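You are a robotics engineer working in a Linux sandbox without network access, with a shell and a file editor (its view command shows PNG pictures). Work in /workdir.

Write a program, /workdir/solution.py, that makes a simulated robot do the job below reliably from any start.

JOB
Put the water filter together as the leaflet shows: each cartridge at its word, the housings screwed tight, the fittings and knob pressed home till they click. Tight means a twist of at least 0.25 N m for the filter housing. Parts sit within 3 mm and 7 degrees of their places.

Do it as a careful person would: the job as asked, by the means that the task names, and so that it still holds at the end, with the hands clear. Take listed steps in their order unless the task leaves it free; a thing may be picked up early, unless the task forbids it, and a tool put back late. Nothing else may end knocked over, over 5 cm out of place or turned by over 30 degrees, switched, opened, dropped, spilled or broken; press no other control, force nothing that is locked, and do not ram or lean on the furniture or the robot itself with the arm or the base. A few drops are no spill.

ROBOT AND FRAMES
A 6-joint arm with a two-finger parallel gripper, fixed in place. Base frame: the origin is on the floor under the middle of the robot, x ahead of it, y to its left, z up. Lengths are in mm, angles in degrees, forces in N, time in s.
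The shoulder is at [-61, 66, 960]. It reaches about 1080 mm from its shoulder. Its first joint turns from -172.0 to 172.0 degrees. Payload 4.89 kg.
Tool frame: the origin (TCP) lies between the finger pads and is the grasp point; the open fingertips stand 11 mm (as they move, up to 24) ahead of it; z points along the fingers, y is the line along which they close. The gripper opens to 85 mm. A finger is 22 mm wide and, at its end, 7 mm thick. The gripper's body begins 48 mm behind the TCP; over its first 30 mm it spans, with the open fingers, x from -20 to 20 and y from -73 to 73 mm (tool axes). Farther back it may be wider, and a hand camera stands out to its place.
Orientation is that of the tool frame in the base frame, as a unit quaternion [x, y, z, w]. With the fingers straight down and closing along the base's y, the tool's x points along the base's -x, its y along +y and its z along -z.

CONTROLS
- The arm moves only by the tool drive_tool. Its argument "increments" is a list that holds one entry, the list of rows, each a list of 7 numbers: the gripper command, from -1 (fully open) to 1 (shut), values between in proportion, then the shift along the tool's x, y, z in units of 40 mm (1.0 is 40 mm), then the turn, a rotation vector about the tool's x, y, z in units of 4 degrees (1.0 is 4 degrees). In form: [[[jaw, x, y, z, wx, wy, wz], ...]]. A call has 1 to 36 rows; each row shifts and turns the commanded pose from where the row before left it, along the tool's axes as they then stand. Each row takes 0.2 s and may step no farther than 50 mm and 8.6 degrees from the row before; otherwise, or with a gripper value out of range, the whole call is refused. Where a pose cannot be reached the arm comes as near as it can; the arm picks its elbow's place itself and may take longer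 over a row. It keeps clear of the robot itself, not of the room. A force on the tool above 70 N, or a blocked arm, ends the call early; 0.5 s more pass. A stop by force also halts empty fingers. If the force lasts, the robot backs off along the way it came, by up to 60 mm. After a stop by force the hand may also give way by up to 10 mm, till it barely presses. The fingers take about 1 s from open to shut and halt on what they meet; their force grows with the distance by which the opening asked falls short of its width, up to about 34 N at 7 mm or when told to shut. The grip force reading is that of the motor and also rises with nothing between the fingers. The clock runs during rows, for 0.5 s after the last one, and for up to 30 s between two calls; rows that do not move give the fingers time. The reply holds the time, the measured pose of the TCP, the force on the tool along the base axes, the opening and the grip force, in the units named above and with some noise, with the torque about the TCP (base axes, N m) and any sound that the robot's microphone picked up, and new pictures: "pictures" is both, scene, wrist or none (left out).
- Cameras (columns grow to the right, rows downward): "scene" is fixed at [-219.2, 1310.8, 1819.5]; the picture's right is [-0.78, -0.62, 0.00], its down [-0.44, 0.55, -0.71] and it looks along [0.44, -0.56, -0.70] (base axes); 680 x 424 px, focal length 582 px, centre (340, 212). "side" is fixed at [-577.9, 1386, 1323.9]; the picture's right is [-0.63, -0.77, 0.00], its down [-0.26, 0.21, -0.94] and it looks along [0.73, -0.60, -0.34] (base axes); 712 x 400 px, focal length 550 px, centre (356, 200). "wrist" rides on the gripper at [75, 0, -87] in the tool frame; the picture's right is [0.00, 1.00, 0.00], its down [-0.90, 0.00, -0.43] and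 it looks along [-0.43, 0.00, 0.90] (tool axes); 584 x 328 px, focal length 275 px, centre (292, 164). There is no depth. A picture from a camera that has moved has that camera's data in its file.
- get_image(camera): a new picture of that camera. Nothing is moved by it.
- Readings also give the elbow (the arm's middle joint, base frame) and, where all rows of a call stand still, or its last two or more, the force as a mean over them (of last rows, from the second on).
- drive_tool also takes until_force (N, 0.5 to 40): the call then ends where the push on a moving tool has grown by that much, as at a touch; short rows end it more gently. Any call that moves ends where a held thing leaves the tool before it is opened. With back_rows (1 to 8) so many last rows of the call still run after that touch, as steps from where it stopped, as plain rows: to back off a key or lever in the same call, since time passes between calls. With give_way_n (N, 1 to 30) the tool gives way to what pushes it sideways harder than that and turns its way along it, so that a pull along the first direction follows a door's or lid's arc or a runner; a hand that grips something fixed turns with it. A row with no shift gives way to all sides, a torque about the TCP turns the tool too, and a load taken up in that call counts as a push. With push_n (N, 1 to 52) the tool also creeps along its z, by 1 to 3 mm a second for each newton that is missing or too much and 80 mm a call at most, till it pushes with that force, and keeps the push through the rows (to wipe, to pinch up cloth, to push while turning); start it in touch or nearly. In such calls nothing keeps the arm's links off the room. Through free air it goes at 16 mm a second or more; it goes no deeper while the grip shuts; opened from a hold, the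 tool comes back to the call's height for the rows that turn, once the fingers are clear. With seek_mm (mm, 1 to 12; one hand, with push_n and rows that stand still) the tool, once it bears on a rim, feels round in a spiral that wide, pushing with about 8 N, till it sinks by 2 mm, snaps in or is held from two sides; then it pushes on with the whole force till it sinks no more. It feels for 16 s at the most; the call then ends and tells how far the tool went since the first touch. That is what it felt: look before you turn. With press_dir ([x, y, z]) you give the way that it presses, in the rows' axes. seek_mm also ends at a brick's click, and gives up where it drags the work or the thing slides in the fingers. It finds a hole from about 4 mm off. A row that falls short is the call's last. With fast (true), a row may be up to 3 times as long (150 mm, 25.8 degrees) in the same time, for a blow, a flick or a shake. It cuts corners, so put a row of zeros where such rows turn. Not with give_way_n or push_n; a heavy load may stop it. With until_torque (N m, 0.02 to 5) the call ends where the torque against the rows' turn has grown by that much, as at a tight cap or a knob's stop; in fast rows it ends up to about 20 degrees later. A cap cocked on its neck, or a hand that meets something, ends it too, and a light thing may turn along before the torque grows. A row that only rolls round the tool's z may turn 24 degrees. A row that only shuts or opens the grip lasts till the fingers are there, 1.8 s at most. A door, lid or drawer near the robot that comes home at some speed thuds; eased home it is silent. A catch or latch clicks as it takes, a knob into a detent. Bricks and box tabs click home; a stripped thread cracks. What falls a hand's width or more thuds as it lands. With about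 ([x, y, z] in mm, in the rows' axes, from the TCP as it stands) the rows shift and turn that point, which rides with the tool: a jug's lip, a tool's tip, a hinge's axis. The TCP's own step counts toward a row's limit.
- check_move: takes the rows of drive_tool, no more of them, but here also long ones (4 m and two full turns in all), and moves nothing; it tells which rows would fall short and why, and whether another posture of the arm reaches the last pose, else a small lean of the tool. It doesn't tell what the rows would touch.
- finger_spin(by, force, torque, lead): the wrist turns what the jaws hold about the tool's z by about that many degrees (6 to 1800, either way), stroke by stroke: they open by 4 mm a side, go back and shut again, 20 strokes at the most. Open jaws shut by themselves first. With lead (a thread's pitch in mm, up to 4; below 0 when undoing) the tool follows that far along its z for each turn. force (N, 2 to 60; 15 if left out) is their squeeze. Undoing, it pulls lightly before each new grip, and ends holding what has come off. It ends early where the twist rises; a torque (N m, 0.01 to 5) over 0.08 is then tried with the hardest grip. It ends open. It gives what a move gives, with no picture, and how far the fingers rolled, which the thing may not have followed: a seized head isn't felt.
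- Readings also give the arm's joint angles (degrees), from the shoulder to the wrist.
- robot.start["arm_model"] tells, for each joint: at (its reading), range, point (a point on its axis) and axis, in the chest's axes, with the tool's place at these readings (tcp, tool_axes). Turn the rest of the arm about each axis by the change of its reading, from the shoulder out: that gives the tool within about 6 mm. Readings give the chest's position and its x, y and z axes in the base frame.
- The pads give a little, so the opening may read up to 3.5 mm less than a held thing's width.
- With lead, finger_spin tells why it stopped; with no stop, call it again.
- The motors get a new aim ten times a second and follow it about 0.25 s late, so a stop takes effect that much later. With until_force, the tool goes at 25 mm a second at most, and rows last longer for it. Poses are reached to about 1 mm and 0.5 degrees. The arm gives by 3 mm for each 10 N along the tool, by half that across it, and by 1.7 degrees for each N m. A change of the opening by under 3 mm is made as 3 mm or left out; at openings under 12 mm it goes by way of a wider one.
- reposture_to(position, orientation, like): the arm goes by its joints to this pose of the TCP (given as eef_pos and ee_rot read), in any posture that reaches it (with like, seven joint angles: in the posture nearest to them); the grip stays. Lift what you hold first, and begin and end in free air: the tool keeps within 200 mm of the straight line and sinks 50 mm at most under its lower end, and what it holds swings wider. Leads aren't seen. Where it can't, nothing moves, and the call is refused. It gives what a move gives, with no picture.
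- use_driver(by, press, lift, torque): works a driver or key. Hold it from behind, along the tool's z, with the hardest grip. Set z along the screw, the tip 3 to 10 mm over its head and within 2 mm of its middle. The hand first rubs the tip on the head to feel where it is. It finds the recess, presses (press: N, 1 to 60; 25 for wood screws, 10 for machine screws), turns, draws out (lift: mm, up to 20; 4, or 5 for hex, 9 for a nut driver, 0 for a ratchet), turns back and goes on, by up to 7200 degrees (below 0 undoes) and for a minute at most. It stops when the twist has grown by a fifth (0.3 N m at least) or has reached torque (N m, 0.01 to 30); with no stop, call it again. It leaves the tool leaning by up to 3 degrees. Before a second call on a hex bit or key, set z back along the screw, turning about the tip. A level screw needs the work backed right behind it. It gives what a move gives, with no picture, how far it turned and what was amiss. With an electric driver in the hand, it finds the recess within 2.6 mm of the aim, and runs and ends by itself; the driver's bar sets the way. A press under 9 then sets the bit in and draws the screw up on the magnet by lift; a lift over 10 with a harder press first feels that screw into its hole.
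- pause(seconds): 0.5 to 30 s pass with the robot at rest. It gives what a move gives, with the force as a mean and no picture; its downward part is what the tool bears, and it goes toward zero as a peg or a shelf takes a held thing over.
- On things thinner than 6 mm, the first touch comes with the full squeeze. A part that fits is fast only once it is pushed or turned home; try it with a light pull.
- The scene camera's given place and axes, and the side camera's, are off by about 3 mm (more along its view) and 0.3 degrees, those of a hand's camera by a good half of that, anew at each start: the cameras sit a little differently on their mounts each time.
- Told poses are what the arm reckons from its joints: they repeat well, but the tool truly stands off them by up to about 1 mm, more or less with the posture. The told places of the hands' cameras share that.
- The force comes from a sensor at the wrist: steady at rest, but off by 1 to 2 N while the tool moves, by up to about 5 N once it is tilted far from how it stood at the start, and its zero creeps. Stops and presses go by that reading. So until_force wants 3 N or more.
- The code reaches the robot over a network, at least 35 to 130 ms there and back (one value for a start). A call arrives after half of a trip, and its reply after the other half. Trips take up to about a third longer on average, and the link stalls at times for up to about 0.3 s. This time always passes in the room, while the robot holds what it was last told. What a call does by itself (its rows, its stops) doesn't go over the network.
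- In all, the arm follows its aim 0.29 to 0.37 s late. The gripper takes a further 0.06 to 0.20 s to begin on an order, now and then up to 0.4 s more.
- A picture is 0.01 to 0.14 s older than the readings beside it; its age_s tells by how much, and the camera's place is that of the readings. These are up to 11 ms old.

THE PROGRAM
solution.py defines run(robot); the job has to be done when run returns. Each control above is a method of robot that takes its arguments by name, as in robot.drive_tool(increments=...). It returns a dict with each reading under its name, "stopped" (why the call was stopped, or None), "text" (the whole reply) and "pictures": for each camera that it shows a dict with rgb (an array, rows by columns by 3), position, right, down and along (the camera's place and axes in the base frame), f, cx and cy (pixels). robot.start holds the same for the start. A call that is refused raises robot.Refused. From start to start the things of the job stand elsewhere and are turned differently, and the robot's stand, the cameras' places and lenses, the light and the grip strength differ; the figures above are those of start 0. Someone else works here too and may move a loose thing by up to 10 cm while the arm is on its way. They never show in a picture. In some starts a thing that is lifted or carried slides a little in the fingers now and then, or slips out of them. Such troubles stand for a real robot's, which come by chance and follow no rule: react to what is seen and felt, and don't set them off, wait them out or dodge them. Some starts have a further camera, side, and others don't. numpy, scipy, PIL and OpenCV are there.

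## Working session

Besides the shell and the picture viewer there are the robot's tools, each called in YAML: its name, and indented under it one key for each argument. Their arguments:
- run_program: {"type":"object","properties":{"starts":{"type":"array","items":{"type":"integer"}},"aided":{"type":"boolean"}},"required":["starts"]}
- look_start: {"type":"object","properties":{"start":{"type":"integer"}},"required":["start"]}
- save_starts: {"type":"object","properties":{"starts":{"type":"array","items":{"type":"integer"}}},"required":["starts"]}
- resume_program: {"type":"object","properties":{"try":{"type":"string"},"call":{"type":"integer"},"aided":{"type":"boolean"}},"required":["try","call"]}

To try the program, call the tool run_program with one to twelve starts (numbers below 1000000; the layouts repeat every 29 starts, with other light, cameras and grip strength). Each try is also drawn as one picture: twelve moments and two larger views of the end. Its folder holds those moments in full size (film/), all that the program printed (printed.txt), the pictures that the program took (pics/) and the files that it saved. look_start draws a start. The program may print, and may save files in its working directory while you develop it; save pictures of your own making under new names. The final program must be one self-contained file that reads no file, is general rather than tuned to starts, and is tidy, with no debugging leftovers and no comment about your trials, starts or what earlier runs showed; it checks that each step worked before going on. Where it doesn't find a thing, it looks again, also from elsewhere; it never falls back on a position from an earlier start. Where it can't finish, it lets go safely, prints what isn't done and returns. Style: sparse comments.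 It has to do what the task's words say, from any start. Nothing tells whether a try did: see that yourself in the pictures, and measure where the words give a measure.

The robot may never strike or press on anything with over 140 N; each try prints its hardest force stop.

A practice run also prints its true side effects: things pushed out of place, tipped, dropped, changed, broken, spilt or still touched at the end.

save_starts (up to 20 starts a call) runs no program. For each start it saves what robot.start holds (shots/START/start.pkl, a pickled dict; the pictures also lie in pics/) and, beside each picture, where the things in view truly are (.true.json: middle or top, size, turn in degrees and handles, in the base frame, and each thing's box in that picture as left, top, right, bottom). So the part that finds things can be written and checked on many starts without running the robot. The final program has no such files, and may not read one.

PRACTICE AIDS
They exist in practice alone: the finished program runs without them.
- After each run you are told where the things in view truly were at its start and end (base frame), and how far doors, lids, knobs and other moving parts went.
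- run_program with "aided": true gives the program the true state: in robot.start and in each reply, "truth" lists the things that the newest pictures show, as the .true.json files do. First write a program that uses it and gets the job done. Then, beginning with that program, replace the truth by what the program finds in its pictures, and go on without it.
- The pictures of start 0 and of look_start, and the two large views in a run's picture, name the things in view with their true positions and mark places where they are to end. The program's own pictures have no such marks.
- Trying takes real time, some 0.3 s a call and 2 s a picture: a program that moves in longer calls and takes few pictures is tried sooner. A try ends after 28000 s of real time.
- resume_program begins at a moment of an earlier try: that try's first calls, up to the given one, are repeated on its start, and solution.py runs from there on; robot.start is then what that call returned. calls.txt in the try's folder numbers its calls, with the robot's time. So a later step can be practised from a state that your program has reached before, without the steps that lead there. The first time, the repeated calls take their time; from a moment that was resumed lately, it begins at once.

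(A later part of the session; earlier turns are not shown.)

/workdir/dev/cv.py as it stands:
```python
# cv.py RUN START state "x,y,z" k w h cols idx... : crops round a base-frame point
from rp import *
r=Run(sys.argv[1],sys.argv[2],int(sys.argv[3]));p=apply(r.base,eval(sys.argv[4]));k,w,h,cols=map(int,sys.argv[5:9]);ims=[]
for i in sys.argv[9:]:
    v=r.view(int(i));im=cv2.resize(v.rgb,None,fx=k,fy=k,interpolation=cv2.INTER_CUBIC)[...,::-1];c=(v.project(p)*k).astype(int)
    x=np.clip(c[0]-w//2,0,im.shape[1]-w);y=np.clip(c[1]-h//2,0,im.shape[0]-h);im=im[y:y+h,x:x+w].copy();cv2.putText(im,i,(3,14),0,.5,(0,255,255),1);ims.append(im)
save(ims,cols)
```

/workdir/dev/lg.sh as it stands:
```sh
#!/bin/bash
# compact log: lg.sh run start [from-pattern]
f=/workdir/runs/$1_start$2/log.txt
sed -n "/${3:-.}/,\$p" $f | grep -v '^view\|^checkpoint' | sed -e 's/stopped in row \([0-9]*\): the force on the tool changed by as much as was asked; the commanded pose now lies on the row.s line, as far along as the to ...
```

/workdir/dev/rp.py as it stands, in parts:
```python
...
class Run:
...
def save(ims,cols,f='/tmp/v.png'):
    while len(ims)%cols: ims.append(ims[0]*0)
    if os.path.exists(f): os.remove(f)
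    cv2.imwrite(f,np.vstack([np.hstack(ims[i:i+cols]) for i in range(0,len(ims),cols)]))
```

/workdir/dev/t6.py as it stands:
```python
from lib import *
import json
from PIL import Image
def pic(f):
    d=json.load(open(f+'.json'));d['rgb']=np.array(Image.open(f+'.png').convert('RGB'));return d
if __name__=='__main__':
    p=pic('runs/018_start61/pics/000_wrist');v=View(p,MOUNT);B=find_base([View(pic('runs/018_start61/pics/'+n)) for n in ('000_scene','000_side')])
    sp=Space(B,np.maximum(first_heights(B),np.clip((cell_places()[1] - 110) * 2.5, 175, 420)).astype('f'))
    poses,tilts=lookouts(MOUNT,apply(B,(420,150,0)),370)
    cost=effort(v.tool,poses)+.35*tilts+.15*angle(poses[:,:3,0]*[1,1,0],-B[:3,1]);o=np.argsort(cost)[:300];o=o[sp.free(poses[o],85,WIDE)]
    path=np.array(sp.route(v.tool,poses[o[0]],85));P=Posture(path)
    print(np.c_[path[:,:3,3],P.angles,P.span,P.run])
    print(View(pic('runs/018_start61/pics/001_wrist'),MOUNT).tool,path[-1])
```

```bash
cd /workdir; for s in 130 132 141 133; do echo == $s; W=175 dev/lg.sh 027 $s | grep 'CARRY\|drag\|admit\|seek\|dropped\|SLID\|neighbour\|cut\|no room' | sed -e 's/), tilt,/ t/g; s/, yaw,/ y/g; s/CARRY //' | grep -v '^seal\|cartridge (' ; done
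```

```text
== 130
admit housing 0.66 True ([-314.4, -81.3, 27.8] t 90.0 y -35.3)
admit knob 0.56 False ([246.8, -146.7, 9.3] t 19.0 y -0.6)
housing ([-315.3, -81.9, 27.3] t 90.0 y -35.2) to ([-270.8, -160.5, 27.2] t 89.9 y 45.1) aside cost 9.5 gape 74.3 tilts [0. 0.]
housing ([-265.5, -165.4, 27.2] t 89.9 y 44.9) to ([-0., 32., 40.] t 0.0 y 135.0) seated cost 3.9 gape 74.3 tilts [38. 52.]
load housing 0.2 [0.2 0.2 0.3][0. -0.7 0. ] slid 0.46 [-1.7 0.2 1. ][0.3 -2.9 -0.4] SLID
housing ([-372.6, 70.8, 27.6] t 90.0 y -34.1) to ([-86., 32., 40.] t 0.0 y 45.0) seated cost 6.9 gape 74.3 tilts [30. 60.]
housing ([-263. , 163.4, 27.8] t 89.9 y -159.9) to ([-281.4, -98.9, 27.3] t 89.9 y 44.8) aside cost 32.4 gape 74.3 tilts [27. 17.]
housing ([-281.9, -97.9, 27.3] t 89.9 y 44.7) to ([86., 32., 40.] t 0.0 y -105.0) seated cost 6.0 gape 74.3 tilts [20. 70.]
link ([206.9, 150.1, 0.6] t 0.1 y 44.0) to ([-54., -42., 28.] t 0.0 y 0.0) seated cost 5.4 gape 53.9 tilts [0. 0.]
load link 0.17 [-0.1 -0. -0.1][0.3 0. -0.2] slid 0.3 [-0.8 0.2 5.2][-0.1 7.6 -0.8] SLID
load link 0.15 [-0.2 0. -0.1][0.2 -0. -0.4] slid 0.29 [1. 0. 3.7][1.6 8.1 -0.8] SLID
seek link [319.89 -703.57 762.01]
admit link 0.71 True ([199.7, 188.7, 7.6] t 91.6 y -61.9)
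link ([199.7, 188.7, 7.6] t 91.6 y -61.9) to ([-238.2, -84.4, 6.5] t 91.4 y -0.1) aside cost 26.0 gape 59.9 tilts [22. 21.]
link ([-238.7, -85. , 6.5] t 91.4 y -0.1) to ([23.8, 144.9, 0.4] t 0.1 y -90.1) aside cost 18.7 gape 53.9 tilts [46. 45.]
link ([25.9, 145.5, 0.4] t 0.1 y -90.5) to ([-54., -42., 28.] t 0.0 y -0.0) seated cost 3.4 gape 59.9 tilts [15. 15.]
link ([260.5, 317.6, 1. ] t 0.1 y 88.4) to ([54., -42., 28.] t 0.0 y 0.0) seated cost 3.4 gape 59.9 tilts [15. 15.]
stopper ([331.3, 163.9, 8.6] t 90.0 y 141.6) to ([383.1, 11.4, 8.3] t 89.9 y 89.9) aside cost 13.6 gape 33.8 tilts [0. 0.]
stopper ([385.5, 11.5, 8.3] t 89.9 y 91.1) to ([-100., -42., 28.] t 0.0 y 30.0) seated cost 7.2 gape 33.8 tilts [45. 45.]
elbow ([422.4, 71.5, 8.6] t 90.0 y 169.5) to ([400.3, 65. , 8.6] t 89.9 y 134.8) aside cost 24.5 gape 51.0 tilts [20. 20.]
elbow ([400. , 64.8, 8.6] t 89.9 y 134.9) to ([-130., -42., 28.] t 0.0 y 135.0) seated cost 17.7 gape 45.0 tilts [45. 45.]
elbow ([-130.1, -41.9, 29.5] t 0.3 y 135.9) to ([-130., -42., 28.] t 0.0 y -0.0) seated cost 11.6 gape 23.0 tilts [15. 15.]
gauge ([118.8, 111.7, 0.4] t 0.1 y -0.4) to ([0., -42., 28.] t 0.0 y 0.0) seated cost 2.0 gape 51.3 tilts [0. 0.]
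gauge ([118.9, 111.2, 0.4] t 0.1 y 164.6) to ([0., -42., 28.] t 0.0 y 0.0) seated cost 2.6 gape 51.3 tilts [15. 15.]
knob ([245.7, -146.7, 9.2] t 18.9 y -0.8) to ([98., -42., 30.] t 0.0 y 30.0) seated cost 4.7 gape 43.9 tilts [4. 15.]
knob ([245.8, -141.7, 12.7] t 19.5 y 0.1) to ([98., -42., 30.] t 0.0 y 30.0) seated cost 2.4 gape 43.9 tilts [5. 15.]
knob ([248.1, -147.6, 15. ] t 25.0 y -1.2) to ([98., -42., 30.] t 0.0 y 45.0) seated cost 2.5 gape 43.9 tilts [10. 15.]
knob ([248.7, -151.3, 16.5] t 24.9 y -0.3) to ([98., -42., 30.] t 0.0 y 30.0) seated cost 2.8 gape 43.9 tilts [10. 15.]
knob ([248.5, -147.7, 15.9] t 30.5 y -0.9) to ([98., -42., 30.] t 0.0 y 45.0) seated cost 2.5 gape 43.9 tilts [16. 15.]
seek knob [280.32 -408.86 763.77]
admit knob 0.12 True ([336.1, -280.6, 12.7] t 90.1 y -133.4)
admit knob 0.29 True ([248.9, -150.6, 12.9] t 90.0 y 149.3)
admit knob 0.23 False ([438.6, -208.7, 57.1] t 97.5 y -93.2)
admit knob 0.33 False ([246.1, -134.8, 17.1] t 119.7 y -146.1)
admit knob 0.51 True ([240.7, -144.3, -0.1] t 0.1 y -0.2)
spout ([329.9, -76.5, 12.5] t 94.2 y -153.4) to ([-274.8, -40.7, 12. ] t 94.2 y -90.2) aside cost 3.8 gape 26.8 tilts [4. 4.]
spout ([325.5, -79.6, 12.5] t 94.2 y -154.8) to ([-274.8, -40.7, 12. ] t 94.2 y -90.2) aside cost 3.8 gape 26.8 tilts [4. 4.]
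knob ([240.7, -144.3, -0.1] t 0.1 y -0.2) to ([98., -42., 30.] t 0.0 y -30.0) seated cost 4.4 gape 43.9 tilts [15. 15.]
spout ([-277.3, -39.6, 12. ] t 94.2 y -90.1) to ([-279.8, -162. , 11.7] t 94.0 y 44.9) aside cost 18.7 gape 26.8 tilts [4. 4.]
spout ([-281.2, -161.9, 11.7] t 94.0 y 44.4) to ([130., -42., 28.] t 0.0 y 0.0) seated cost 10.9 gape 20.8 tilts [34. 60.]
spout ([-281. , -162.7, 11.7] t 94.0 y 43.9) to ([130., -42., 28.] t 0.0 y 45.0) seated cost 13.9 gape 26.8 tilts [34. 60.]
spout ([-282.3, -163. , 11.7] t 94.0 y 43.3) to ([130., -42., 28.] t 0.0 y -0.0) seated cost 15.0 gape 20.8 tilts [34. 60.]
== 132
housing ([-288.9, -1.9, 27.8] t 89.9 y 115.7) to ([-290.9, -40.1, 27.8] t 89.9 y 45.0) aside cost 14.0 gape 74.3 tilts [30. 30.]
housing ([-287.9, -44.9, 27.8] t 89.9 y 45.3) to ([-0., 32., 40.] t 0.0 y 120.0) seated cost 3.9 gape 74.3 tilts [38. 52.]
housing ([-303.6, -131.6, -0.2] t 0.1 y 0.0) to ([-86., 32., 40.] t 0.0 y 15.0) seated cost 1.5 gape 74.3 tilts [0. 0.]
housing ([-263.6, 227.2, 28.2] t 89.9 y -147.2) to ([-269.7, -92.1, 27.6] t 90.1 y -44.9) aside cost 24.9 gape 74.3 tilts [30. 0.]
housing ([-269.7, -90.4, 27.6] t 90.1 y -44.6) to ([86., 32., 40.] t 0.0 y -60.0) seated cost 3.6 gape 74.3 tilts [45. 45.]
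load housing 0.5 [-0.2 -0. -0.2][0. 0. 0.] slid 0.75 [0.3 0. -3.4][0.2 -4.5 0.2] SLID
link ([285.3, -150.1, -0.3] t 0.1 y 26.9) to ([-54., -42., 28.] t 0.0 y -0.0) seated cost 2.3 gape 59.9 tilts [0. 0.]
link ([343.5, -72.5, -0.1] t 0.1 y 39.6) to ([54., -42., 28.] t 0.0 y 0.0) seated cost 2.4 gape 59.9 tilts [0. 0.]
stopper ([41.9, 186.8, 8.2] t 90.1 y -144.6) to ([-100., -42., 28.] t 0.0 y 90.0) seated cost 13.6 gape 33.8 tilts [30. 60.]
elbow ([272.2, 179.1, 8.4] t 89.9 y 67.1) to ([-203.5, -154.5, 7.7] t 89.9 y 90.2) aside cost 22.0 gape 51.0 tilts [0. 0.]
elbow ([-203.3, -154.6, 7.7] t 89.9 y 90.2) to ([-130., -42., 28.] t 0.0 y 135.0) seated cost 15.6 gape 51.0 tilts [45. 45.]
elbow ([-130. , -42. , 29.6] t 0.3 y 139.2) to ([-130., -42., 28.] t 0.0 y -0.0) seated cost 6.6 gape 28.0 tilts [30. 30.]
gauge ([106.3, 116.5, 0.3] t 0.1 y 0.0) to ([0., -42., 28.] t 0.0 y -0.0) seated cost 5.0 gape 45.3 tilts [0. 0.]
gauge ([106.1, 116.7, 0.3] t 0.1 y 37.5) to ([0., -42., 28.] t 0.0 y 0.0) seated cost 4.6 gape 51.3 tilts [30. 30.]
gauge ([106.5, 116.5, 0.3] t 0.1 y 177.0) to ([0., -42., 28.] t 0.0 y 0.0) seated cost 2.7 gape 51.3 tilts [15. 15.]
gauge ([105.6, 116.4, 0.3] t 0.1 y 37.5) to ([0., -42., 28.] t 0.0 y -0.0) seated cost 4.6 gape 51.3 tilts [30. 30.]
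knob ([172. , -146.9, -0.3] t 0.1 y 0.2) to ([98., -42., 30.] t 0.0 y 60.0) seated cost 4.2 gape 43.9 tilts [15. 15.]
spout ([346.6, 130.5, 12.6] t 94.2 y -94.8) to ([130., -42., 28.] t 0.0 y -0.0) seated cost 11.7 gape 20.8 tilts [49. 45.]
seek spout [186.25 -523.36 748.34]
admit spout 0.5 True ([346.8, 130. , 12.6] t 94.2 y -94.8)
spout ([346.8, 130. , 12.6] t 94.2 y -94.8) to ([-274.8, -53.8, 12.2] t 94.2 y -89.8) aside cost 13.7 gape 26.8 tilts [4. 4.]
spout ([-274.8, -51.6, 12.2] t 94.2 y -90.1) to ([130., -42., 28.] t 0.0 y 0.0) seated cost 6.0 gape 33.6 tilts [56. 38.]
== 141
housing ([-171.4, 60.6, 27.8] t 90.0 y -170.4) to ([-271. , 88.8, 27.9] t 90.1 y -44.9) aside cost 15.1 gape 74.3 tilts [15. 0.]
housing ([-272.6, 87.9, 27.9] t 90.1 y -45.0) to ([-0., 32., 40.] t 0.0 y 105.0) seated cost 5.2 gape 74.3 tilts [30. 60.]
housing ([-346.5, -97.6, 27.7] t 90.1 y 42.3) to ([-86., 32., 40.] t 0.0 y 90.0) seated cost 4.6 gape 74.3 tilts [30. 60.]
housing ([-310.4, 224.6, 28.1] t 90.1 y -60.2) to ([86., 32., 40.] t 0.0 y -135.0) seated cost 13.6 gape 74.3 tilts [30. 60.]
link ([136.9, -193.3, -0.2] t 0.1 y 92.3) to ([-54., -42., 28.] t 0.0 y 0.0) seated cost 2.4 gape 59.9 tilts [0. 0.]
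drag link [-34.47 -28.93 0. ] t: 546.6
seek link [126.97 -662.42 746.58]
admit link 0.53 False ([348.2, 37.4, 0.3] t 85.7 y 67.7)
== 133
admit knob 0.27 False ([-140. , -137.4, -5.9] t 10.1 y 0.1)
admit spout 0.57 False ([242.9, -150.1, 9.2] t 82.6 y -171.2)
admit knob 0.31 False ([-141.9, -142.6, 2.3] t 34.4 y -6.1)
admit knob 0.34 False ([-141.2, -143.6, 5.9] t 62.5 y 70.8)
dropped stopped in row 4: the held thing left the tool; the commanded pose is now the measured one 0.0 []
seek seal [288.5 442.5 853.8]
admit seal 0.82 True ([39.4, -190.1, 12.3] t 0.1 y 0.0)
dropped stopped in row 4: the held thing left the tool; the commanded pose is now the measured one 0.0 []
seek seal [271.8 440.1 840.9]
admit seal 0.8 False ([50.8, -201.2, 5.3] t 12.8 y 0.9)
dropped stopped in row 5: the held thing left the tool; the commanded pose is now the measured one 0.0 []
seek mineral cartridge [346.3 690.8 900. ]
admit mineral cartridge 0.49 True ([-209.3, -60.7, -0.3] t 0.1 y 0.0)
housing ([-306.5, -19.8, -0.5] t 0.1 y 0.0) to ([-0., 32., 40.] t 0.0 y -15.0) seated cost 1.7 gape 74.3 tilts [15. 15.]
housing ([-298. , -118.8, -0.4] t 0.1 y 0.2) to ([-86., 32., 40.] t 0.0 y -0.0) seated cost 1.5 gape 74.3 tilts [0. 0.]
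housing ([-350.3, 194. , 26.9] t 90.0 y -105.8) to ([-309.6, -75. , 27.4] t 89.9 y -44.7) aside cost 22.5 gape 74.3 tilts [30. 0.]
housing ([-308.1, -74.9, 27.4] t 89.9 y -44.4) to ([86., 32., 40.] t 0.0 y -75.0) seated cost 3.6 gape 74.3 tilts [45. 45.]
link ([170.4, 112. , 0.1] t 0.1 y 90.0) to ([322.5, 144.3, 0.3] t 0.1 y 135.4) aside cost 9.1 gape 29.4 tilts [0. 0.]
link ([320.8, 147.7, 0.3] t 0.1 y 135.8) to ([-54., -42., 28.] t 0.0 y 180.0) seated cost 2.4 gape 59.9 tilts [0. 0.]
link ([379. , 73.5, 0.5] t 0.1 y 11.5) to ([54., -42., 28.] t 0.0 y 180.0) seated cost 3.3 gape 59.9 tilts [15. 15.]
load link 0.28 [0. 0.2 0. ][0.1 0. 0.5] slid 0.39 [1. 0.3 -3.1][-0.3 -3.9 3.1] SLID
link ([377.5, 73.8, 0.5] t 0.1 y -0.9) to ([54., -42., 28.] t 0.0 y 0.0) seated cost 2.3 gape 59.9 tilts [0. 0.]
stopper ([66.2, 112.2, 7.7] t 89.9 y -32.5) to ([339.5, 115.4, 8.2] t 89.9 y 0.5) aside cost 20.2 gape 27.8 tilts [15. 15.]
stopper ([338.1, 115.4, 8.2] t 89.9 y 0.5) to ([-100., -42., 28.] t 0.0 y 90.0) seated cost 9.2 gape 33.8 tilts [38. 52.]
elbow ([338.7, -126.7, 8.7] t 89.9 y -64.1) to ([304.5, 137.8, 8.3] t 90.0 y 45.4) aside cost 24.0 gape 51.0 tilts [15. 15.]
elbow ([304.2, 138.8, 8.3] t 90.0 y 45.1) to ([-130., -42., 28.] t 0.0 y 135.0) seated cost 16.9 gape 51.0 tilts [38. 52.]
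elbow ([-130. , -42. , 29.6] t 0.0 y 134.1) to ([-130., -42., 28.] t 0.0 y -0.0) seated cost 5.8 gape 28.0 tilts [15. 15.]
gauge ([22.3, 122.6, -0.2] t 0.1 y 0.2) to ([0., -42., 28.] t 0.0 y 0.0) seated cost 11.2 gape 45.3 tilts [15. 15.]
spout ([243.5, -150.1, 9.7] t 82.7 y -170.8) to ([-227.4, -140.7, 12.1] t 94.2 y 135.4) aside cost 4.4 gape 26.8 tilts [9. 4.]
seek knob None
admit knob 0.87 True ([132. , -181.3, 0.4] t 0.1 y 0.4)
knob ([132. , -181.3, 0.4] t 0.1 y 0.4) to ([98., -42., 30.] t 0.0 y 15.0) seated cost 4.2 gape 43.9 tilts [15. 15.]
load knob 0.63 [0.1 0.2 0.1][-0.4 0.1 0.1] slid 0.85 [0.2 0.4 0.6][-0.7 0.3 0.2] SLID
spout ([-227.8, -140. , 12.1] t 94.2 y 135.5) to ([-305.6, -47.1, 11.8] t 94.0 y -89.5) aside cost 14.1 gape 26.8 tilts [4. 4.]
spout ([-306.2, -45.3, 11.8] t 94.0 y -89.1) to ([130., -42., 28.] t 0.0 y -0.0) seated cost 6.0 gape 33.6 tilts [56. 38.]
spout ([-305.2, -38.6, 11.8] t 94.0 y -90.2) to ([130., -42., 28.] t 0.0 y -0.0) seated cost 7.2 gape 26.8 tilts [42. 52.]
```

```bash
cd /workdir; show(){ sed -e 's/), tilt,/ t/g; s/, yaw,/ y/g; s/  */ /g' -e 's/stopped in row \([0-9]*\): the force on the tool changed[^[]*/F@\1 /' -e "s/array(//g; s/'//g" | grep -v '^base\|^checkpoint\|^bring True' | cut -c1-120; }; sed -n '/CARRY link/,/admit link/p' runs/027_start130/log.txt | sed -n '1,/admit link/p' | show; echo; sed -n '/DONE knob/,$p' runs/027_start130/log.txt | show | grep -v '^view'; echo ==133; sed -n '/DONE link/,/DONE link/p' runs/027_start133/log.txt | show
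```

```text
CARRY link ([206.9, 150.1, 0.6]), tilt, 0.1, yaw, 44.0) to ([-54., -42., 28.]), tilt, 0.0, yaw, 0.0) seated cost 5.4 gap
view 78 [ 324. -703. 878.] 537.5
confirm link 0.52 [-0.3 0.4 -0. ] 0.1
view 79 [ 321. -704. 818.] 539.8
confirm link 0.57 [-0.3 -0.2 -0. ] 0.1
pick link short 1.3 None opening 42.2 41.9 F [0. 0.68 0.1 ]
view 80 [ 321. -704. 777.] 544.3
held 0.48 [-0.4 -0.2 -0. ][-0. 0. -0.1]
view 81 [ 581. -509. 831.] 549.0
load link 0.17 [-0.1 -0. -0.1][ 0.3 0. -0.2] slid 0.3 [-0.8 0.2 5.2][-0.1 7.6 -0.8] SLID
insert link 0 0
feel 7.7 sunk 0.1 [-0.39 -3.28 6. ]
feel 7.6 sunk 0.1 [-0.34 -3.19 6.08]
feel 7.6 sunk 0.1 [-0.53 0.45 6.57]
view 82 [ 581. -507. 831.] 562.3
load link 0.32 [0.2 0. 0.1][ 0.5 -0. -0.3] slid 0.32 [0.1 0.1 0.5][ 1.4 1.1 -0.5] 
insert link 3 0
feel 7.7 sunk 0.1 [-0.08 1.05 6.09]
view 83 [ 582. -509. 831.] 569.1
load link 0.34 [-0.1 0.1 -0.1][ 0.2 -0.2 -1. ] slid 0.33 [-0.3 0.1 0. ][ 0.1 -1.3 -1.7] 
insert link -3 0
feel 8.3 sunk 0.1 [-1.19 1.11 6.5 ]
view 84 [ 581. -503. 831.] 575.4
load link 0.35 [-0. -0. -0.][-0.2 -0.2 -0.3] slid 0.33 [-0.1 0. 0.2][-0.3 -1.2 -0.5] 
insert link 0 2.8
feel 8.4 sunk 0.1 [-1.2 0.51 6.35]
view 85 [ 584. -506. 831.] 581.8
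load link 0.33 [-0. 0. -0.][-0.2 -0.1 -0.2] slid 0.31 [-0.2 0. 0.2][-0.4 -0.2 -0.3] 
insert link 0 -2.8
feel 8.9 sunk 0.2 [-1.26 0.81 6.18]
view 86 [ 578. -506. 830.] 588.0
load link 0.36 [-0. 0. -0.][ 0.2 -0.1 -0.7] slid 0.36 [-0.3 0.1 0.2][ 0.2 0.8 -1.5] 
insert link 0 0
feel 7.8 sunk 0.1 [-0.07 1.19 6.59]
view 87 [ 581. -507. 830.] 594.5
load link 0.34 [-0. 0. -0.][ 0.3 0. -0.4] slid 0.35 [-0.2 0. 0.2][ 0.5 0.1 -0.6] 
insert link 6 0
feel 8.2 sunk 0.1 [-0.61 1.2 6.08]
view 88 [ 581. -512. 830.] 600.8
load link 0.36 [0.2 0.1 0.1][ 0.4 0.3 -0.4] slid 0.34 [-0.2 0.1 0.4][ 0.8 2.1 -1. ] 
insert link -6 0
feel 8.2 sunk 0.1 [-1.21 1.26 6.51]
view 89 [ 581. -501. 830.] 607.3
load link 0.35 [-0.1 0. -0.1][-0.4 -0. -0.4] slid 0.38 [ 0. -0. -0.6][-0.7 -1.9 -1. ] 
insert link 9 0
feel 8.3 sunk 0.2 [-0.8 -0.1 7.1]
view 90 [ 580. -516. 830.] 613.8
load link 0.32 [-0. 0.1 -0. ][ 0.4 0.1 -0.7] slid 0.3 [-2.2 -0.2 2.5][-0.2 10.9 0.7] 
insert link -9 0
feel 8.1 sunk 0.1 [-0.73 1.37 6.82]
view 91 [ 582. -497. 831.] 620.2
view 92 [ 321. -703. 792.] 624.9
load link 0.15 [-0.2 0. -0.1][ 0.2 -0. -0.4] slid 0.29 [1. 0. 3.7][ 1.6 8.1 -0.8] SLID
view 93 [ 310. -695. 864.] 631.5
confirm link 0.06 [ 5.4 1.4 -0. ] 1.0
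seek link [ 319.89 -703.57 762.01]
view 94 [ 311. -687. 978.] 633.9
view 95 [ 429. -689. 975.] 635.3
view 96 [ 355. -735. 860.] 638.9
view 97 [ 403. -727. 858.] 640.0
admit link 0.71 True ([199.7, 188.7, 7.6]), tilt, 91.6, yaw, -61.9)

DONE knob 1077.1
CARRY spout ([-277.3, -39.6, 12. ]), tilt, 94.2, yaw, -90.1) to ([-279.8, -162. , 11.7]), tilt, 94.0, yaw, 44.9) aside c
confirm spout 0.59 [-0. 0.1 0. ] 0.1
confirm spout 0.54 [-0. 0.6 0. ] 0.1
pick spout short 0.5 None opening 8.9 8.8 F [-0.28 0.85 0.21]
held 0.53 [-0.4 0.4 -0. ][ 0. -0.1 -0.3]
load spout 0.59 [-0.6 -0.1 -0.3][0.5 0. 0.5] slid 0.59 [-1.6 -0. 6.2][1.8 6.5 0.8] 
confirm spout 0.49 [0.7 1.1 0. ] 0.6
CARRY spout ([-281.2, -161.9, 11.7]), tilt, 94.0, yaw, 44.4) to ([130., -42., 28.]), tilt, 0.0, yaw, 0.0) seated cost 10
confirm spout 0.53 [0.6 0.8 0. ] 0.0
confirm spout 0.54 [-0.1 -0.2 0. ] 0.0
pick spout short 0.5 None opening 8.9 8.8 F [-0.39 1.43 -0.05]
held 0.45 [-0.3 -0.2 -0.2][-0.1 -0. 0.2]
load spout 0.51 [ 0. 0.1 -0. ][ 0. 0. -0.] slid 0.51 [ 1.3 0.1 -2.7][ 0.1 -1.9 -0.1] 
load spout 0.57 [ 0.1 -0.1 0.1][-0.2 -0.1 0.3] slid 0.58 [ 1.6 -0.2 -2.5][-0.3 -2.8 0.2] 
confirm spout 0.53 [ 0.1 0.3 -0. ] 0.1
CARRY spout ([-281. , -162.7, 11.7]), tilt, 94.0, yaw, 43.9) to ([130., -42., 28.]), tilt, 0.0, yaw, 45.0) seated cost 1
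confirm spout 0.52 [-0.1 -0.3 -0. ] 0.1
confirm spout 0.53 [0.1 0.2 0. ] 0.1
pick spout short 1.1 None opening 8.9 8.8 F [-0.77 1.5 1.86]
held 0.52 [ 1. -0. 0.6][-0. 0.1 0.1]
load spout 0.56 [ 0.5 -0.1 0.4][-0.2 0. 0.4] slid 0.53 [-1.1 -0.3 -4.2][-0.4 6. 0.2] 
load spout 0.61 [ 0.9 -0.2 0.7][-0.2 -0. 0.4] slid 0.59 [ 0.6 -0.2 2.3][-0.1 0. 0.4] 
confirm spout 0.53 [0.1 0.4 0. ] 0.4
CARRY spout ([-282.3, -163. , 11.7]), tilt, 94.0, yaw, 43.3) to ([130., -42., 28.]), tilt, 0.0, yaw, -0.0) seated cost 1
confirm spout 0.59 [0.1 0.2 0. ] 0.1
pick spout short 0.7 None opening 9.2 8.8 F [-0.3 1.39 0.35]
held 0.63 [-0. -0.2 -0.1][ 0.7 0.2 -0.7]
load spout 0.53 [-0.2 0.2 -0.2][ 0.4 0.1 -0.2] slid 0.55 [-0.2 0.3 -1.9][ 0.1 0.2 -0.2] 
insert spout 0 0
feel 12.1 sunk 0.5 [-0.26 3.64 9.1 ]
feel 9.6 sunk 0.7 [-0.6 2.65 6.12]
in 0.6 None [0. 0.6 3.2] [heard: snap]
seated spout 0.5 3 [ 0.9 1.1 6. -1.9]
press 26 [-0.9 0.6 3.9] F@10 [-6.2 4.5 3.2] [heard: snap]
seated spout 0.53 3 [ 0.1 0.9 1. -0.2]
DONE spout 1235.8
==133
DONE link 668.1
CARRY link ([379. , 73.5, 0.5]), tilt, 0.1, yaw, 11.5) to ([ 54., -42., 28.]), tilt, 0.0, yaw, 180.0) seated cost 3.3 ga
view 112 [555. 134. 873.] 673.9
confirm link 0.66 [-0.5 0.3 0. ] 0.7
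view 113 [540. 130. 815.] 675.6
confirm link 0.56 [0. 0.3 0. ] 0.5
pick link short 0.7 None opening 42.0 41.9 F [0.33 0.27 0.47]
view 114 [531. 128. 777.] 680.2
held 0.49 [0.5 0.5 0.1][-0.1 -0. 0.4]
view 115 [400. 449. 829.] 687.1
load link 0.26 [0.3 0.1 0.2][-0.2 -0.1 0.7] slid 0.19 [ 1. -0.1 5.2][ 0.4 14. 0.5] 
insert link 0 0
feel 12.1 sunk 0.1 [-1.18 -1.13 7.99]
view 116 [400. 449. 825.] 693.2
load link 0.25 [0.1 0.1 0.1][ 0.2 -0. 0.6] slid 0.28 [ 1.2 -0. -3. ][-0.9 -3.1 1.3] 
insert link 3 0
feel 13.0 sunk 0.1 [-0.38 -0.55 7.21]
view 117 [397. 449. 825.] 699.0
load link 0.28 [0.2 0.2 0.1][0.2 0. 0.6] slid 0.25 [ 2.2 -0.2 4.4][ 1. 19. 0.1] 
insert link -3 0
feel 12.0 sunk 0.1 [-0.57 -1.67 6.87]
view 118 [403. 450. 825.] 705.1
load link 0.28 [0. 0.2 0. ][0.1 0. 0.5] slid 0.39 [ 1. 0.3 -3.1][-0.3 -3.9 3.1] SLID
insert link 0 2.8
feel 15.3 sunk 0.2 [-0.93 -1.63 7.14]
view 119 [399. 447. 822.] 710.5
load link 0.44 [0.1 0.1 0. ][0.1 0. 1.2] slid 0.47 [-0.5 0. 1.5][-0.7 2.6 2.3] 
insert link 0 -2.8
feel 15.7 sunk 0.1 [-1.21 -0.94 6.89]
view 120 [398. 453. 822.] 715.9
load link 0.47 [-0. 0. -0.][-0.2 0. 0.9] slid 0.46 [-1.5 -0.1 2.6][-1.2 2.5 2.4] 
insert link 0 0
feel 14.6 sunk 0.5 [-2.59 -2.09 6.21]
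feel 14.0 sunk 0.2 [-1.19 -1.89 6.8 ]
feel 13.9 sunk 0.2 [-0.93 -1.45 6.82]
view 121 [398. 449. 822.] 728.5
load link 0.5 [-0. -0. -0.][-0.2 0. 0.8] slid 0.38 [1.4 0.3 4.7][-2. 16.1 1.3] 
insert link 6 0
feel 15.9 sunk 0.1 [-0.81 -0.39 7.47]
view 122 [393. 449. 822.] 734.0
load link 0.53 [ 0. -0. 0.][-0.3 -0.1 0.8] slid 0.44 [-0.1 0. 1.8][-1.6 3.8 1.7] 
insert link -6 0
feel 15.7 sunk 0.0 [-0.55 -0.65 6.96]
view 123 [405. 450. 822.] 739.5
load link 0.49 [0. 0. 0.][-0.5 -0. 0.7] slid 0.47 [-1.6 -0.1 2.5][-0.8 1.2 1.1] 
insert link 9 0
feel 16.1 sunk 0.2 [-0.46 -2.02 6.86]
feel 15.8 sunk 0.1 [-0.93 -0.49 6.8 ]
view 124 [389. 448. 821.] 748.6
load link 0.48 [-0. -0. 0.][-0.5 -0.1 0.6] slid 0.49 [-1.6 -0.3 2.5][-0.1 1.2 0.8] 
insert link -9 0
feel 15.8 sunk 0.9 [1.76 0.1 4.61]
view 125 [408. 452. 822.] 754.6
view 126 [531. 128. 792.] 761.5
load link 0.2 [0.3 0.1 0.2][-0.1 0. 0.5] slid 0.28 [-0.1 0.1 3.7][0.1 1.3 0.7] 
view 127 [554. 135. 863.] 768.2
confirm link 0.66 [ 1.3 1. -0. ] 13.0
CARRY link ([377.5, 73.8, 0.5]), tilt, 0.1, yaw, -0.9) to ([ 54., -42., 28.]), tilt, 0.0, yaw, 0.0) seated cost 2.3 gape
view 128 [528. 128. 878.] 770.3
confirm link 0.67 [-0.3 -0.2 0. ] 0.3
view 129 [528. 128. 818.] 772.0
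confirm link 0.68 [0.1 0. 0. ] 0.0
pick link short 0.6 None opening 42.0 41.9 F [-0.36 -0.18 0.99]
view 130 [528. 128. 777.] 776.8
held 0.6 [-0.1 0.3 -0. ][ 0. -0.1 0. ]
view 131 [405. 448. 832.] 781.6
load link 0.58 [0. 0. 0.][-0. -0.2 0.1] slid 0.58 [-0.1 0. 0.2][-0. -0.3 0.1] 
insert link 0 0
feel 10.2 sunk 3.1 [-0.68 -0.44 0.37]
in 0.7 F@4 [0.2 0.2 0.1] []
view 132 [404. 448. 895.] 793.2
seated link 0.44 1 [ 0.1 0.7 0.5 -0.1]
view 133 [403. 448. 899.] 795.7
seated link 0.46 1 [0.1 0.7 0.4 0.1]
press 34 [1.2 0.1 0.9] F@15 [-1.1 -0.5 4. ] []
view 134 [402. 448. 900.] 803.3
seated link 0.47 1 [ 0.1 0.1 0.6 -0.2]
DONE link 803.3
```

```bash
cd /workdir/dev; cat > hv.py <<'E'
# hv.py k cols run:start:idx ... : crops round the fingertips
from rp import *
k=int(sys.argv[1]);ims=[];R={}
for a in sys.argv[3:]:
    run,st,i=a.split(':');r=R.setdefault((run,st),None) or Run(run,st);R[run,st]=r
    im=pic(r.files[r.map[int(i)]])['rgb'][110:250,212:372,::-1];im=cv2.resize(im,None,fx=k,fy=k,interpolation=cv2.INTER_CUBIC).copy();cv2.putText(im,st+':'+i,(3,14),0,.5,(0,255,255),1);ims.append(im)
save(ims,int(sys.argv[2]))
E
OMP_NUM_THREADS=1 python hv.py 2 4 027:130:{80,81,82,92} 027:133:{114,115,119,126} 027:133:{130,131}
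```

```text
(no output)
```

View /tmp/v.png

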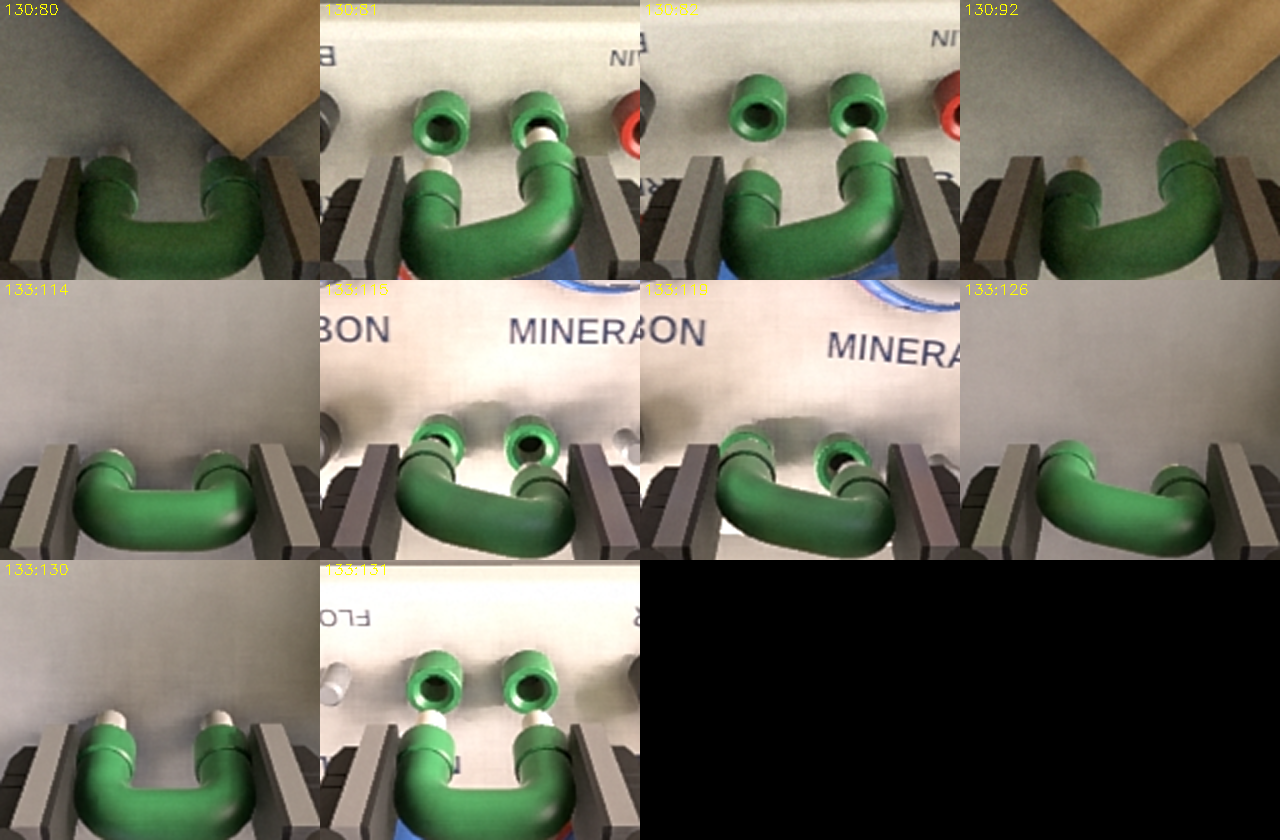

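```bash
cd /workdir; cat dev/e12.py; sed -n '/CARRY knob/,/admit knob 0.51/p' runs/027_start130/log.txt | sed -e 's/), tilt,/ t/g; s/, yaw,/ y/g; s/  */ /g' -e "s/array(//g; s/'//g" | grep -v '^base\|^checkpoint\|^bring True' | cut -c1-100 | head -24; grep 'seated spout' runs/027_start13[35]/log.txt
```

```text
class Trial(Job):
    def space(self, *without):
        ghosts = [Thing(s.kind, self.base.T @ s.home @ shift(0, 0, -6 * (s.kind is HOUSING))) for st in self.steps[2:-1] for s in st] if self.extent else []
        heights = stamped(np.maximum(self.strange, self.cover), self.frame, self.things(*without) + ghosts)
        return Space(self.frame, heights, self.failures)

    def push(self, pose, forces, give=4):
        if give == 2 and int(os.getcwd().split('start')[-1]) in (73, 84, 69): return False
        return Job.push(self, pose, forces, give)


def run(robot):
    job = Trial(robot)
    job.extent = None
    job.survey(); checkpoint(job)
    job.extent = [Thing(thing.kind, thing.T) for thing in job.things()]
    site = job.steps[-1][0]
    try:
        for _ in range(9):
            if not job.fitted:
                with contextlib.suppress(Changed): job.work_on([site])
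    except (Stuck, Changed) as e: note('END', repr(e))
    job.withdraw()
CARRY knob ([ 245.7, -146.7, 9.2]), tilt, 18.9, yaw, -0.8) to ([ 98., -42., 30.]), tilt, 0.0, yaw, 3
view 159 [ 282. -418. 865.] 948.8
confirm knob 0.52 [ 0.4 -5. 3.4] 2.9
CARRY knob ([ 245.8, -141.7, 12.7]), tilt, 19.5, yaw, 0.1) to ([ 98., -42., 30.]), tilt, 0.0, yaw, 3
view 160 [ 288. -421. 870.] 954.5
confirm knob 0.59 [-2.9 4.8 2.1] 8.2
CARRY knob ([ 248.1, -147.6, 15. ]), tilt, 25.0, yaw, -1.2) to ([ 98., -42., 30.]), tilt, 0.0, yaw, 
view 161 [ 286. -427. 870.] 956.2
confirm knob 0.59 [-0.3 3.9 1.5] 2.7
CARRY knob ([ 248.7, -151.3, 16.5]), tilt, 24.9, yaw, -0.3) to ([ 98., -42., 30.]), tilt, 0.0, yaw, 
view 162 [ 284. -424. 872.] 957.8
confirm knob 0.53 [-0. -4.5 -1. ] 6.5
CARRY knob ([ 248.5, -147.7, 15.9]), tilt, 30.5, yaw, -0.9) to ([ 98., -42., 30.]), tilt, 0.0, yaw, 
view 163 [ 287. -438. 867.] 959.3
confirm knob 0.62 [-0. 2.7 0.3] 3.4
view 164 [ 285. -417. 811.] 960.9
confirm knob 0.57 [ 1.3 -1.6 0.2] 4.5
pick knob short 0.4 None opening 0.0 25.9 F [-0.58 0.86 2.05]
seek knob [ 280.32 -408.86 763.77]
view 165 [ 241. -445. 971.] 969.4
view 166 [ 385. -392. 974.] 971.8
view 167 [ 214. -351. 886.] 976.2
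view 168 [ 280. -366. 861.] 977.3
admit knob 0.12 True ([ 336.1, -280.6, 12.7]), tilt, 90.1, yaw, -133.4)
runs/027_start133/log.txt:seated spout 0.55 3 [ 0.9  1.1  6.1 14.6]
runs/027_start133/log.txt:seated spout 0.57 3 [ 0.1  0.9  0.1 -2.3]
runs/027_start135/log.txt:seated spout 0.45 3 [0.  1.  0.3 0.5]
```

```bash
cd /workdir/dev; grep -n -B3 'admit knob 0.56' ../runs/027_start130/log.txt | cut -c1-60; OMP_NUM_THREADS=1 python cv.py 027 130 0 "241,-144,10" 3 300 260 4 15 16 159 164;  dev=1; W=130 ./lg.sh 027 133 'DONE knob' | tail -42 | grep -v '^base\|^confirm\|^bring'
```

```text
17-admit housing 0.66 True (array([-314.4,  -81.3,   27.8]),
18-view 15 [ 345. -421.  834.] 69.6
19-view 16 [ 318. -382.  848.] 72.5
20:admit knob 0.56 False (array([ 246.8, -146.7,    9.3]), '
DONE knob 1073.2
CARRY spout ([-227.8, -140. , 12.1]), tilt, 94.2, yaw, 135.5) to ([-305.6, -47.1, 11.8]), tilt, 94.0, yaw, -89.5) aside cost 14.1 
pick spout short 0.8 None opening 8.8 8.8 F [-0.36 -0.46 0.28]
held 0.56 [-0.1 0. -0. ][-0.1 -0.1 1. ]
load spout 0.5 [-0. 0.1 -0.1][-0.1 -0.2 -0.3] slid 0.49 [0.1 0.1 -0.4][-0. -0.3 -0.4] 
CARRY spout ([-306.2, -45.3, 11.8]), tilt, 94.0, yaw, -89.1) to ([130., -42., 28.]), tilt, 0.0, yaw, -0.0) seated cost 6.0 gape 33
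pick spout short 0.8 None opening 16.1 15.6 F [-3.53 1.22 2.62]
held 0.48 [0.4 0.1 0.6][-1. -0. 0.7]
load spout 0.63 [0.3 0.3 0.2][0.8 0.1 -0.7] slid 0.59 [-2.5 0.1 4.6][0.5 10.1 -0.4] 
load spout 0.52 [0.3 0.4 0.2][1.3 0. -1.1] slid 0.58 [-1.2 0.5 2.6][1.4 9.1 -1.7] 
CARRY spout ([-305.2, -38.6, 11.8]), tilt, 94.0, yaw, -90.2) to ([130., -42., 28.]), tilt, 0.0, yaw, -0.0) seated cost 7.2 gape 26
pick spout short 1.5 None opening 8.8 8.8 F [-2.71 0.52 1.08]
held 0.64 [0.3 -0.4 -0.4][1.2 0.7 0.9]
load spout 0.65 [0.3 -0.1 0.2][0.3 0.5 0.2] slid 0.64 [2.4 -0. 2.1][0.2 3.4 -0.1] 
insert spout 0 0
feel 10.3 sunk 3.3 [-1.3 0.32 0.65]
in 1.5 F@3 [-0.1 0.2 1.3] [heard: snap]
seated spout 0.55 3 [0.9 1.1 6.1 14.6]
press 26 [0.5 -2.5 3.8] F@9 [-2.6 -2.8 1.7] [heard: snap]
seated spout 0.57 3 [0.1 0.9 0.1 -2.3]
DONE spout 1186.6
```

View /tmp/v.png

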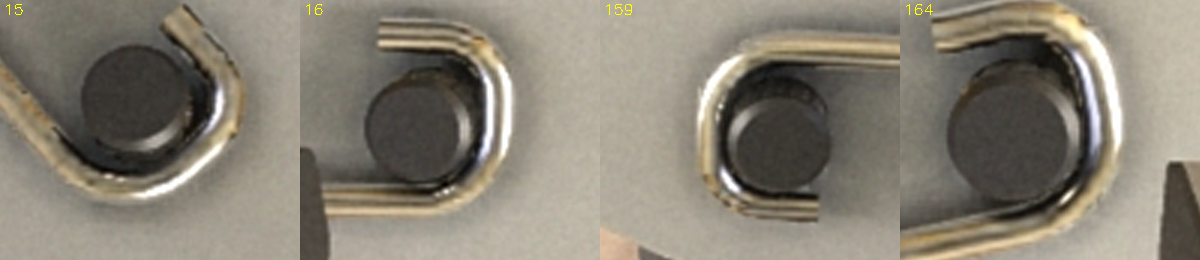

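```bash
cd /workdir; cat runs/027*/log.txt runs/026*/log.txt runs/023*/log.txt | grep '^base' | awk '{b=int($2*10); n[b]++} END {for (i=0;i<10;i++) print i/10, n[i]}' | tr '\n' ';'; echo; grep -B3 '^base 0.[012]' runs/027*/log.txt runs/026*/log.txt | grep 'view\|base' | cut -c1-110
```

```text
0 10;0.1 ;0.2 7;0.3 12;0.4 15;0.5 68;0.6 222;0.7 359;0.8 59;0.9 4;
runs/027_start130/log.txt-view 74 [ 437. -588.  954.] 465.7
runs/027_start130/log.txt:base 0 0 [-0.  0.  0.] 0.0
runs/027_start130/log.txt-view 208 [ 375. -509.  860.] 1119.6
runs/027_start130/log.txt:base 0.29 78 [-0.   0.2 -0.2] 0.01
runs/027_start130/log.txt-view 216 [ 382. -527.  844.] 1157.8
runs/027_start130/log.txt:base 0.27 104 [ 0.2 -0.2 -0.5] 0.08
runs/027_start132/log.txt-view 51 [ 543. -485.  958.] 239.8
runs/027_start132/log.txt:base 0 0 [-0.  0.  0.] -0.0
runs/027_start133/log.txt-view 203 [405. 354. 831.] 1112.8
runs/027_start133/log.txt:base 0.23 88 [-0.2 -0.2 -0.2] 0.03
runs/027_start135/log.txt-view 57 [ 492. -587.  942.] 362.4
runs/027_start135/log.txt:base 0 0 [0. 0. 0.] 0.0
runs/027_start137/log.txt-view 80 [ 647. -552.  956.] 420.9
runs/027_start137/log.txt:base 0 0 [0. 0. 0.] 0.0
runs/027_start141/log.txt-view 58 [ 598. -587.  956.] 337.0
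runs/027_start141/log.txt:base 0 0 [0. 0. 0.] 0.0
```

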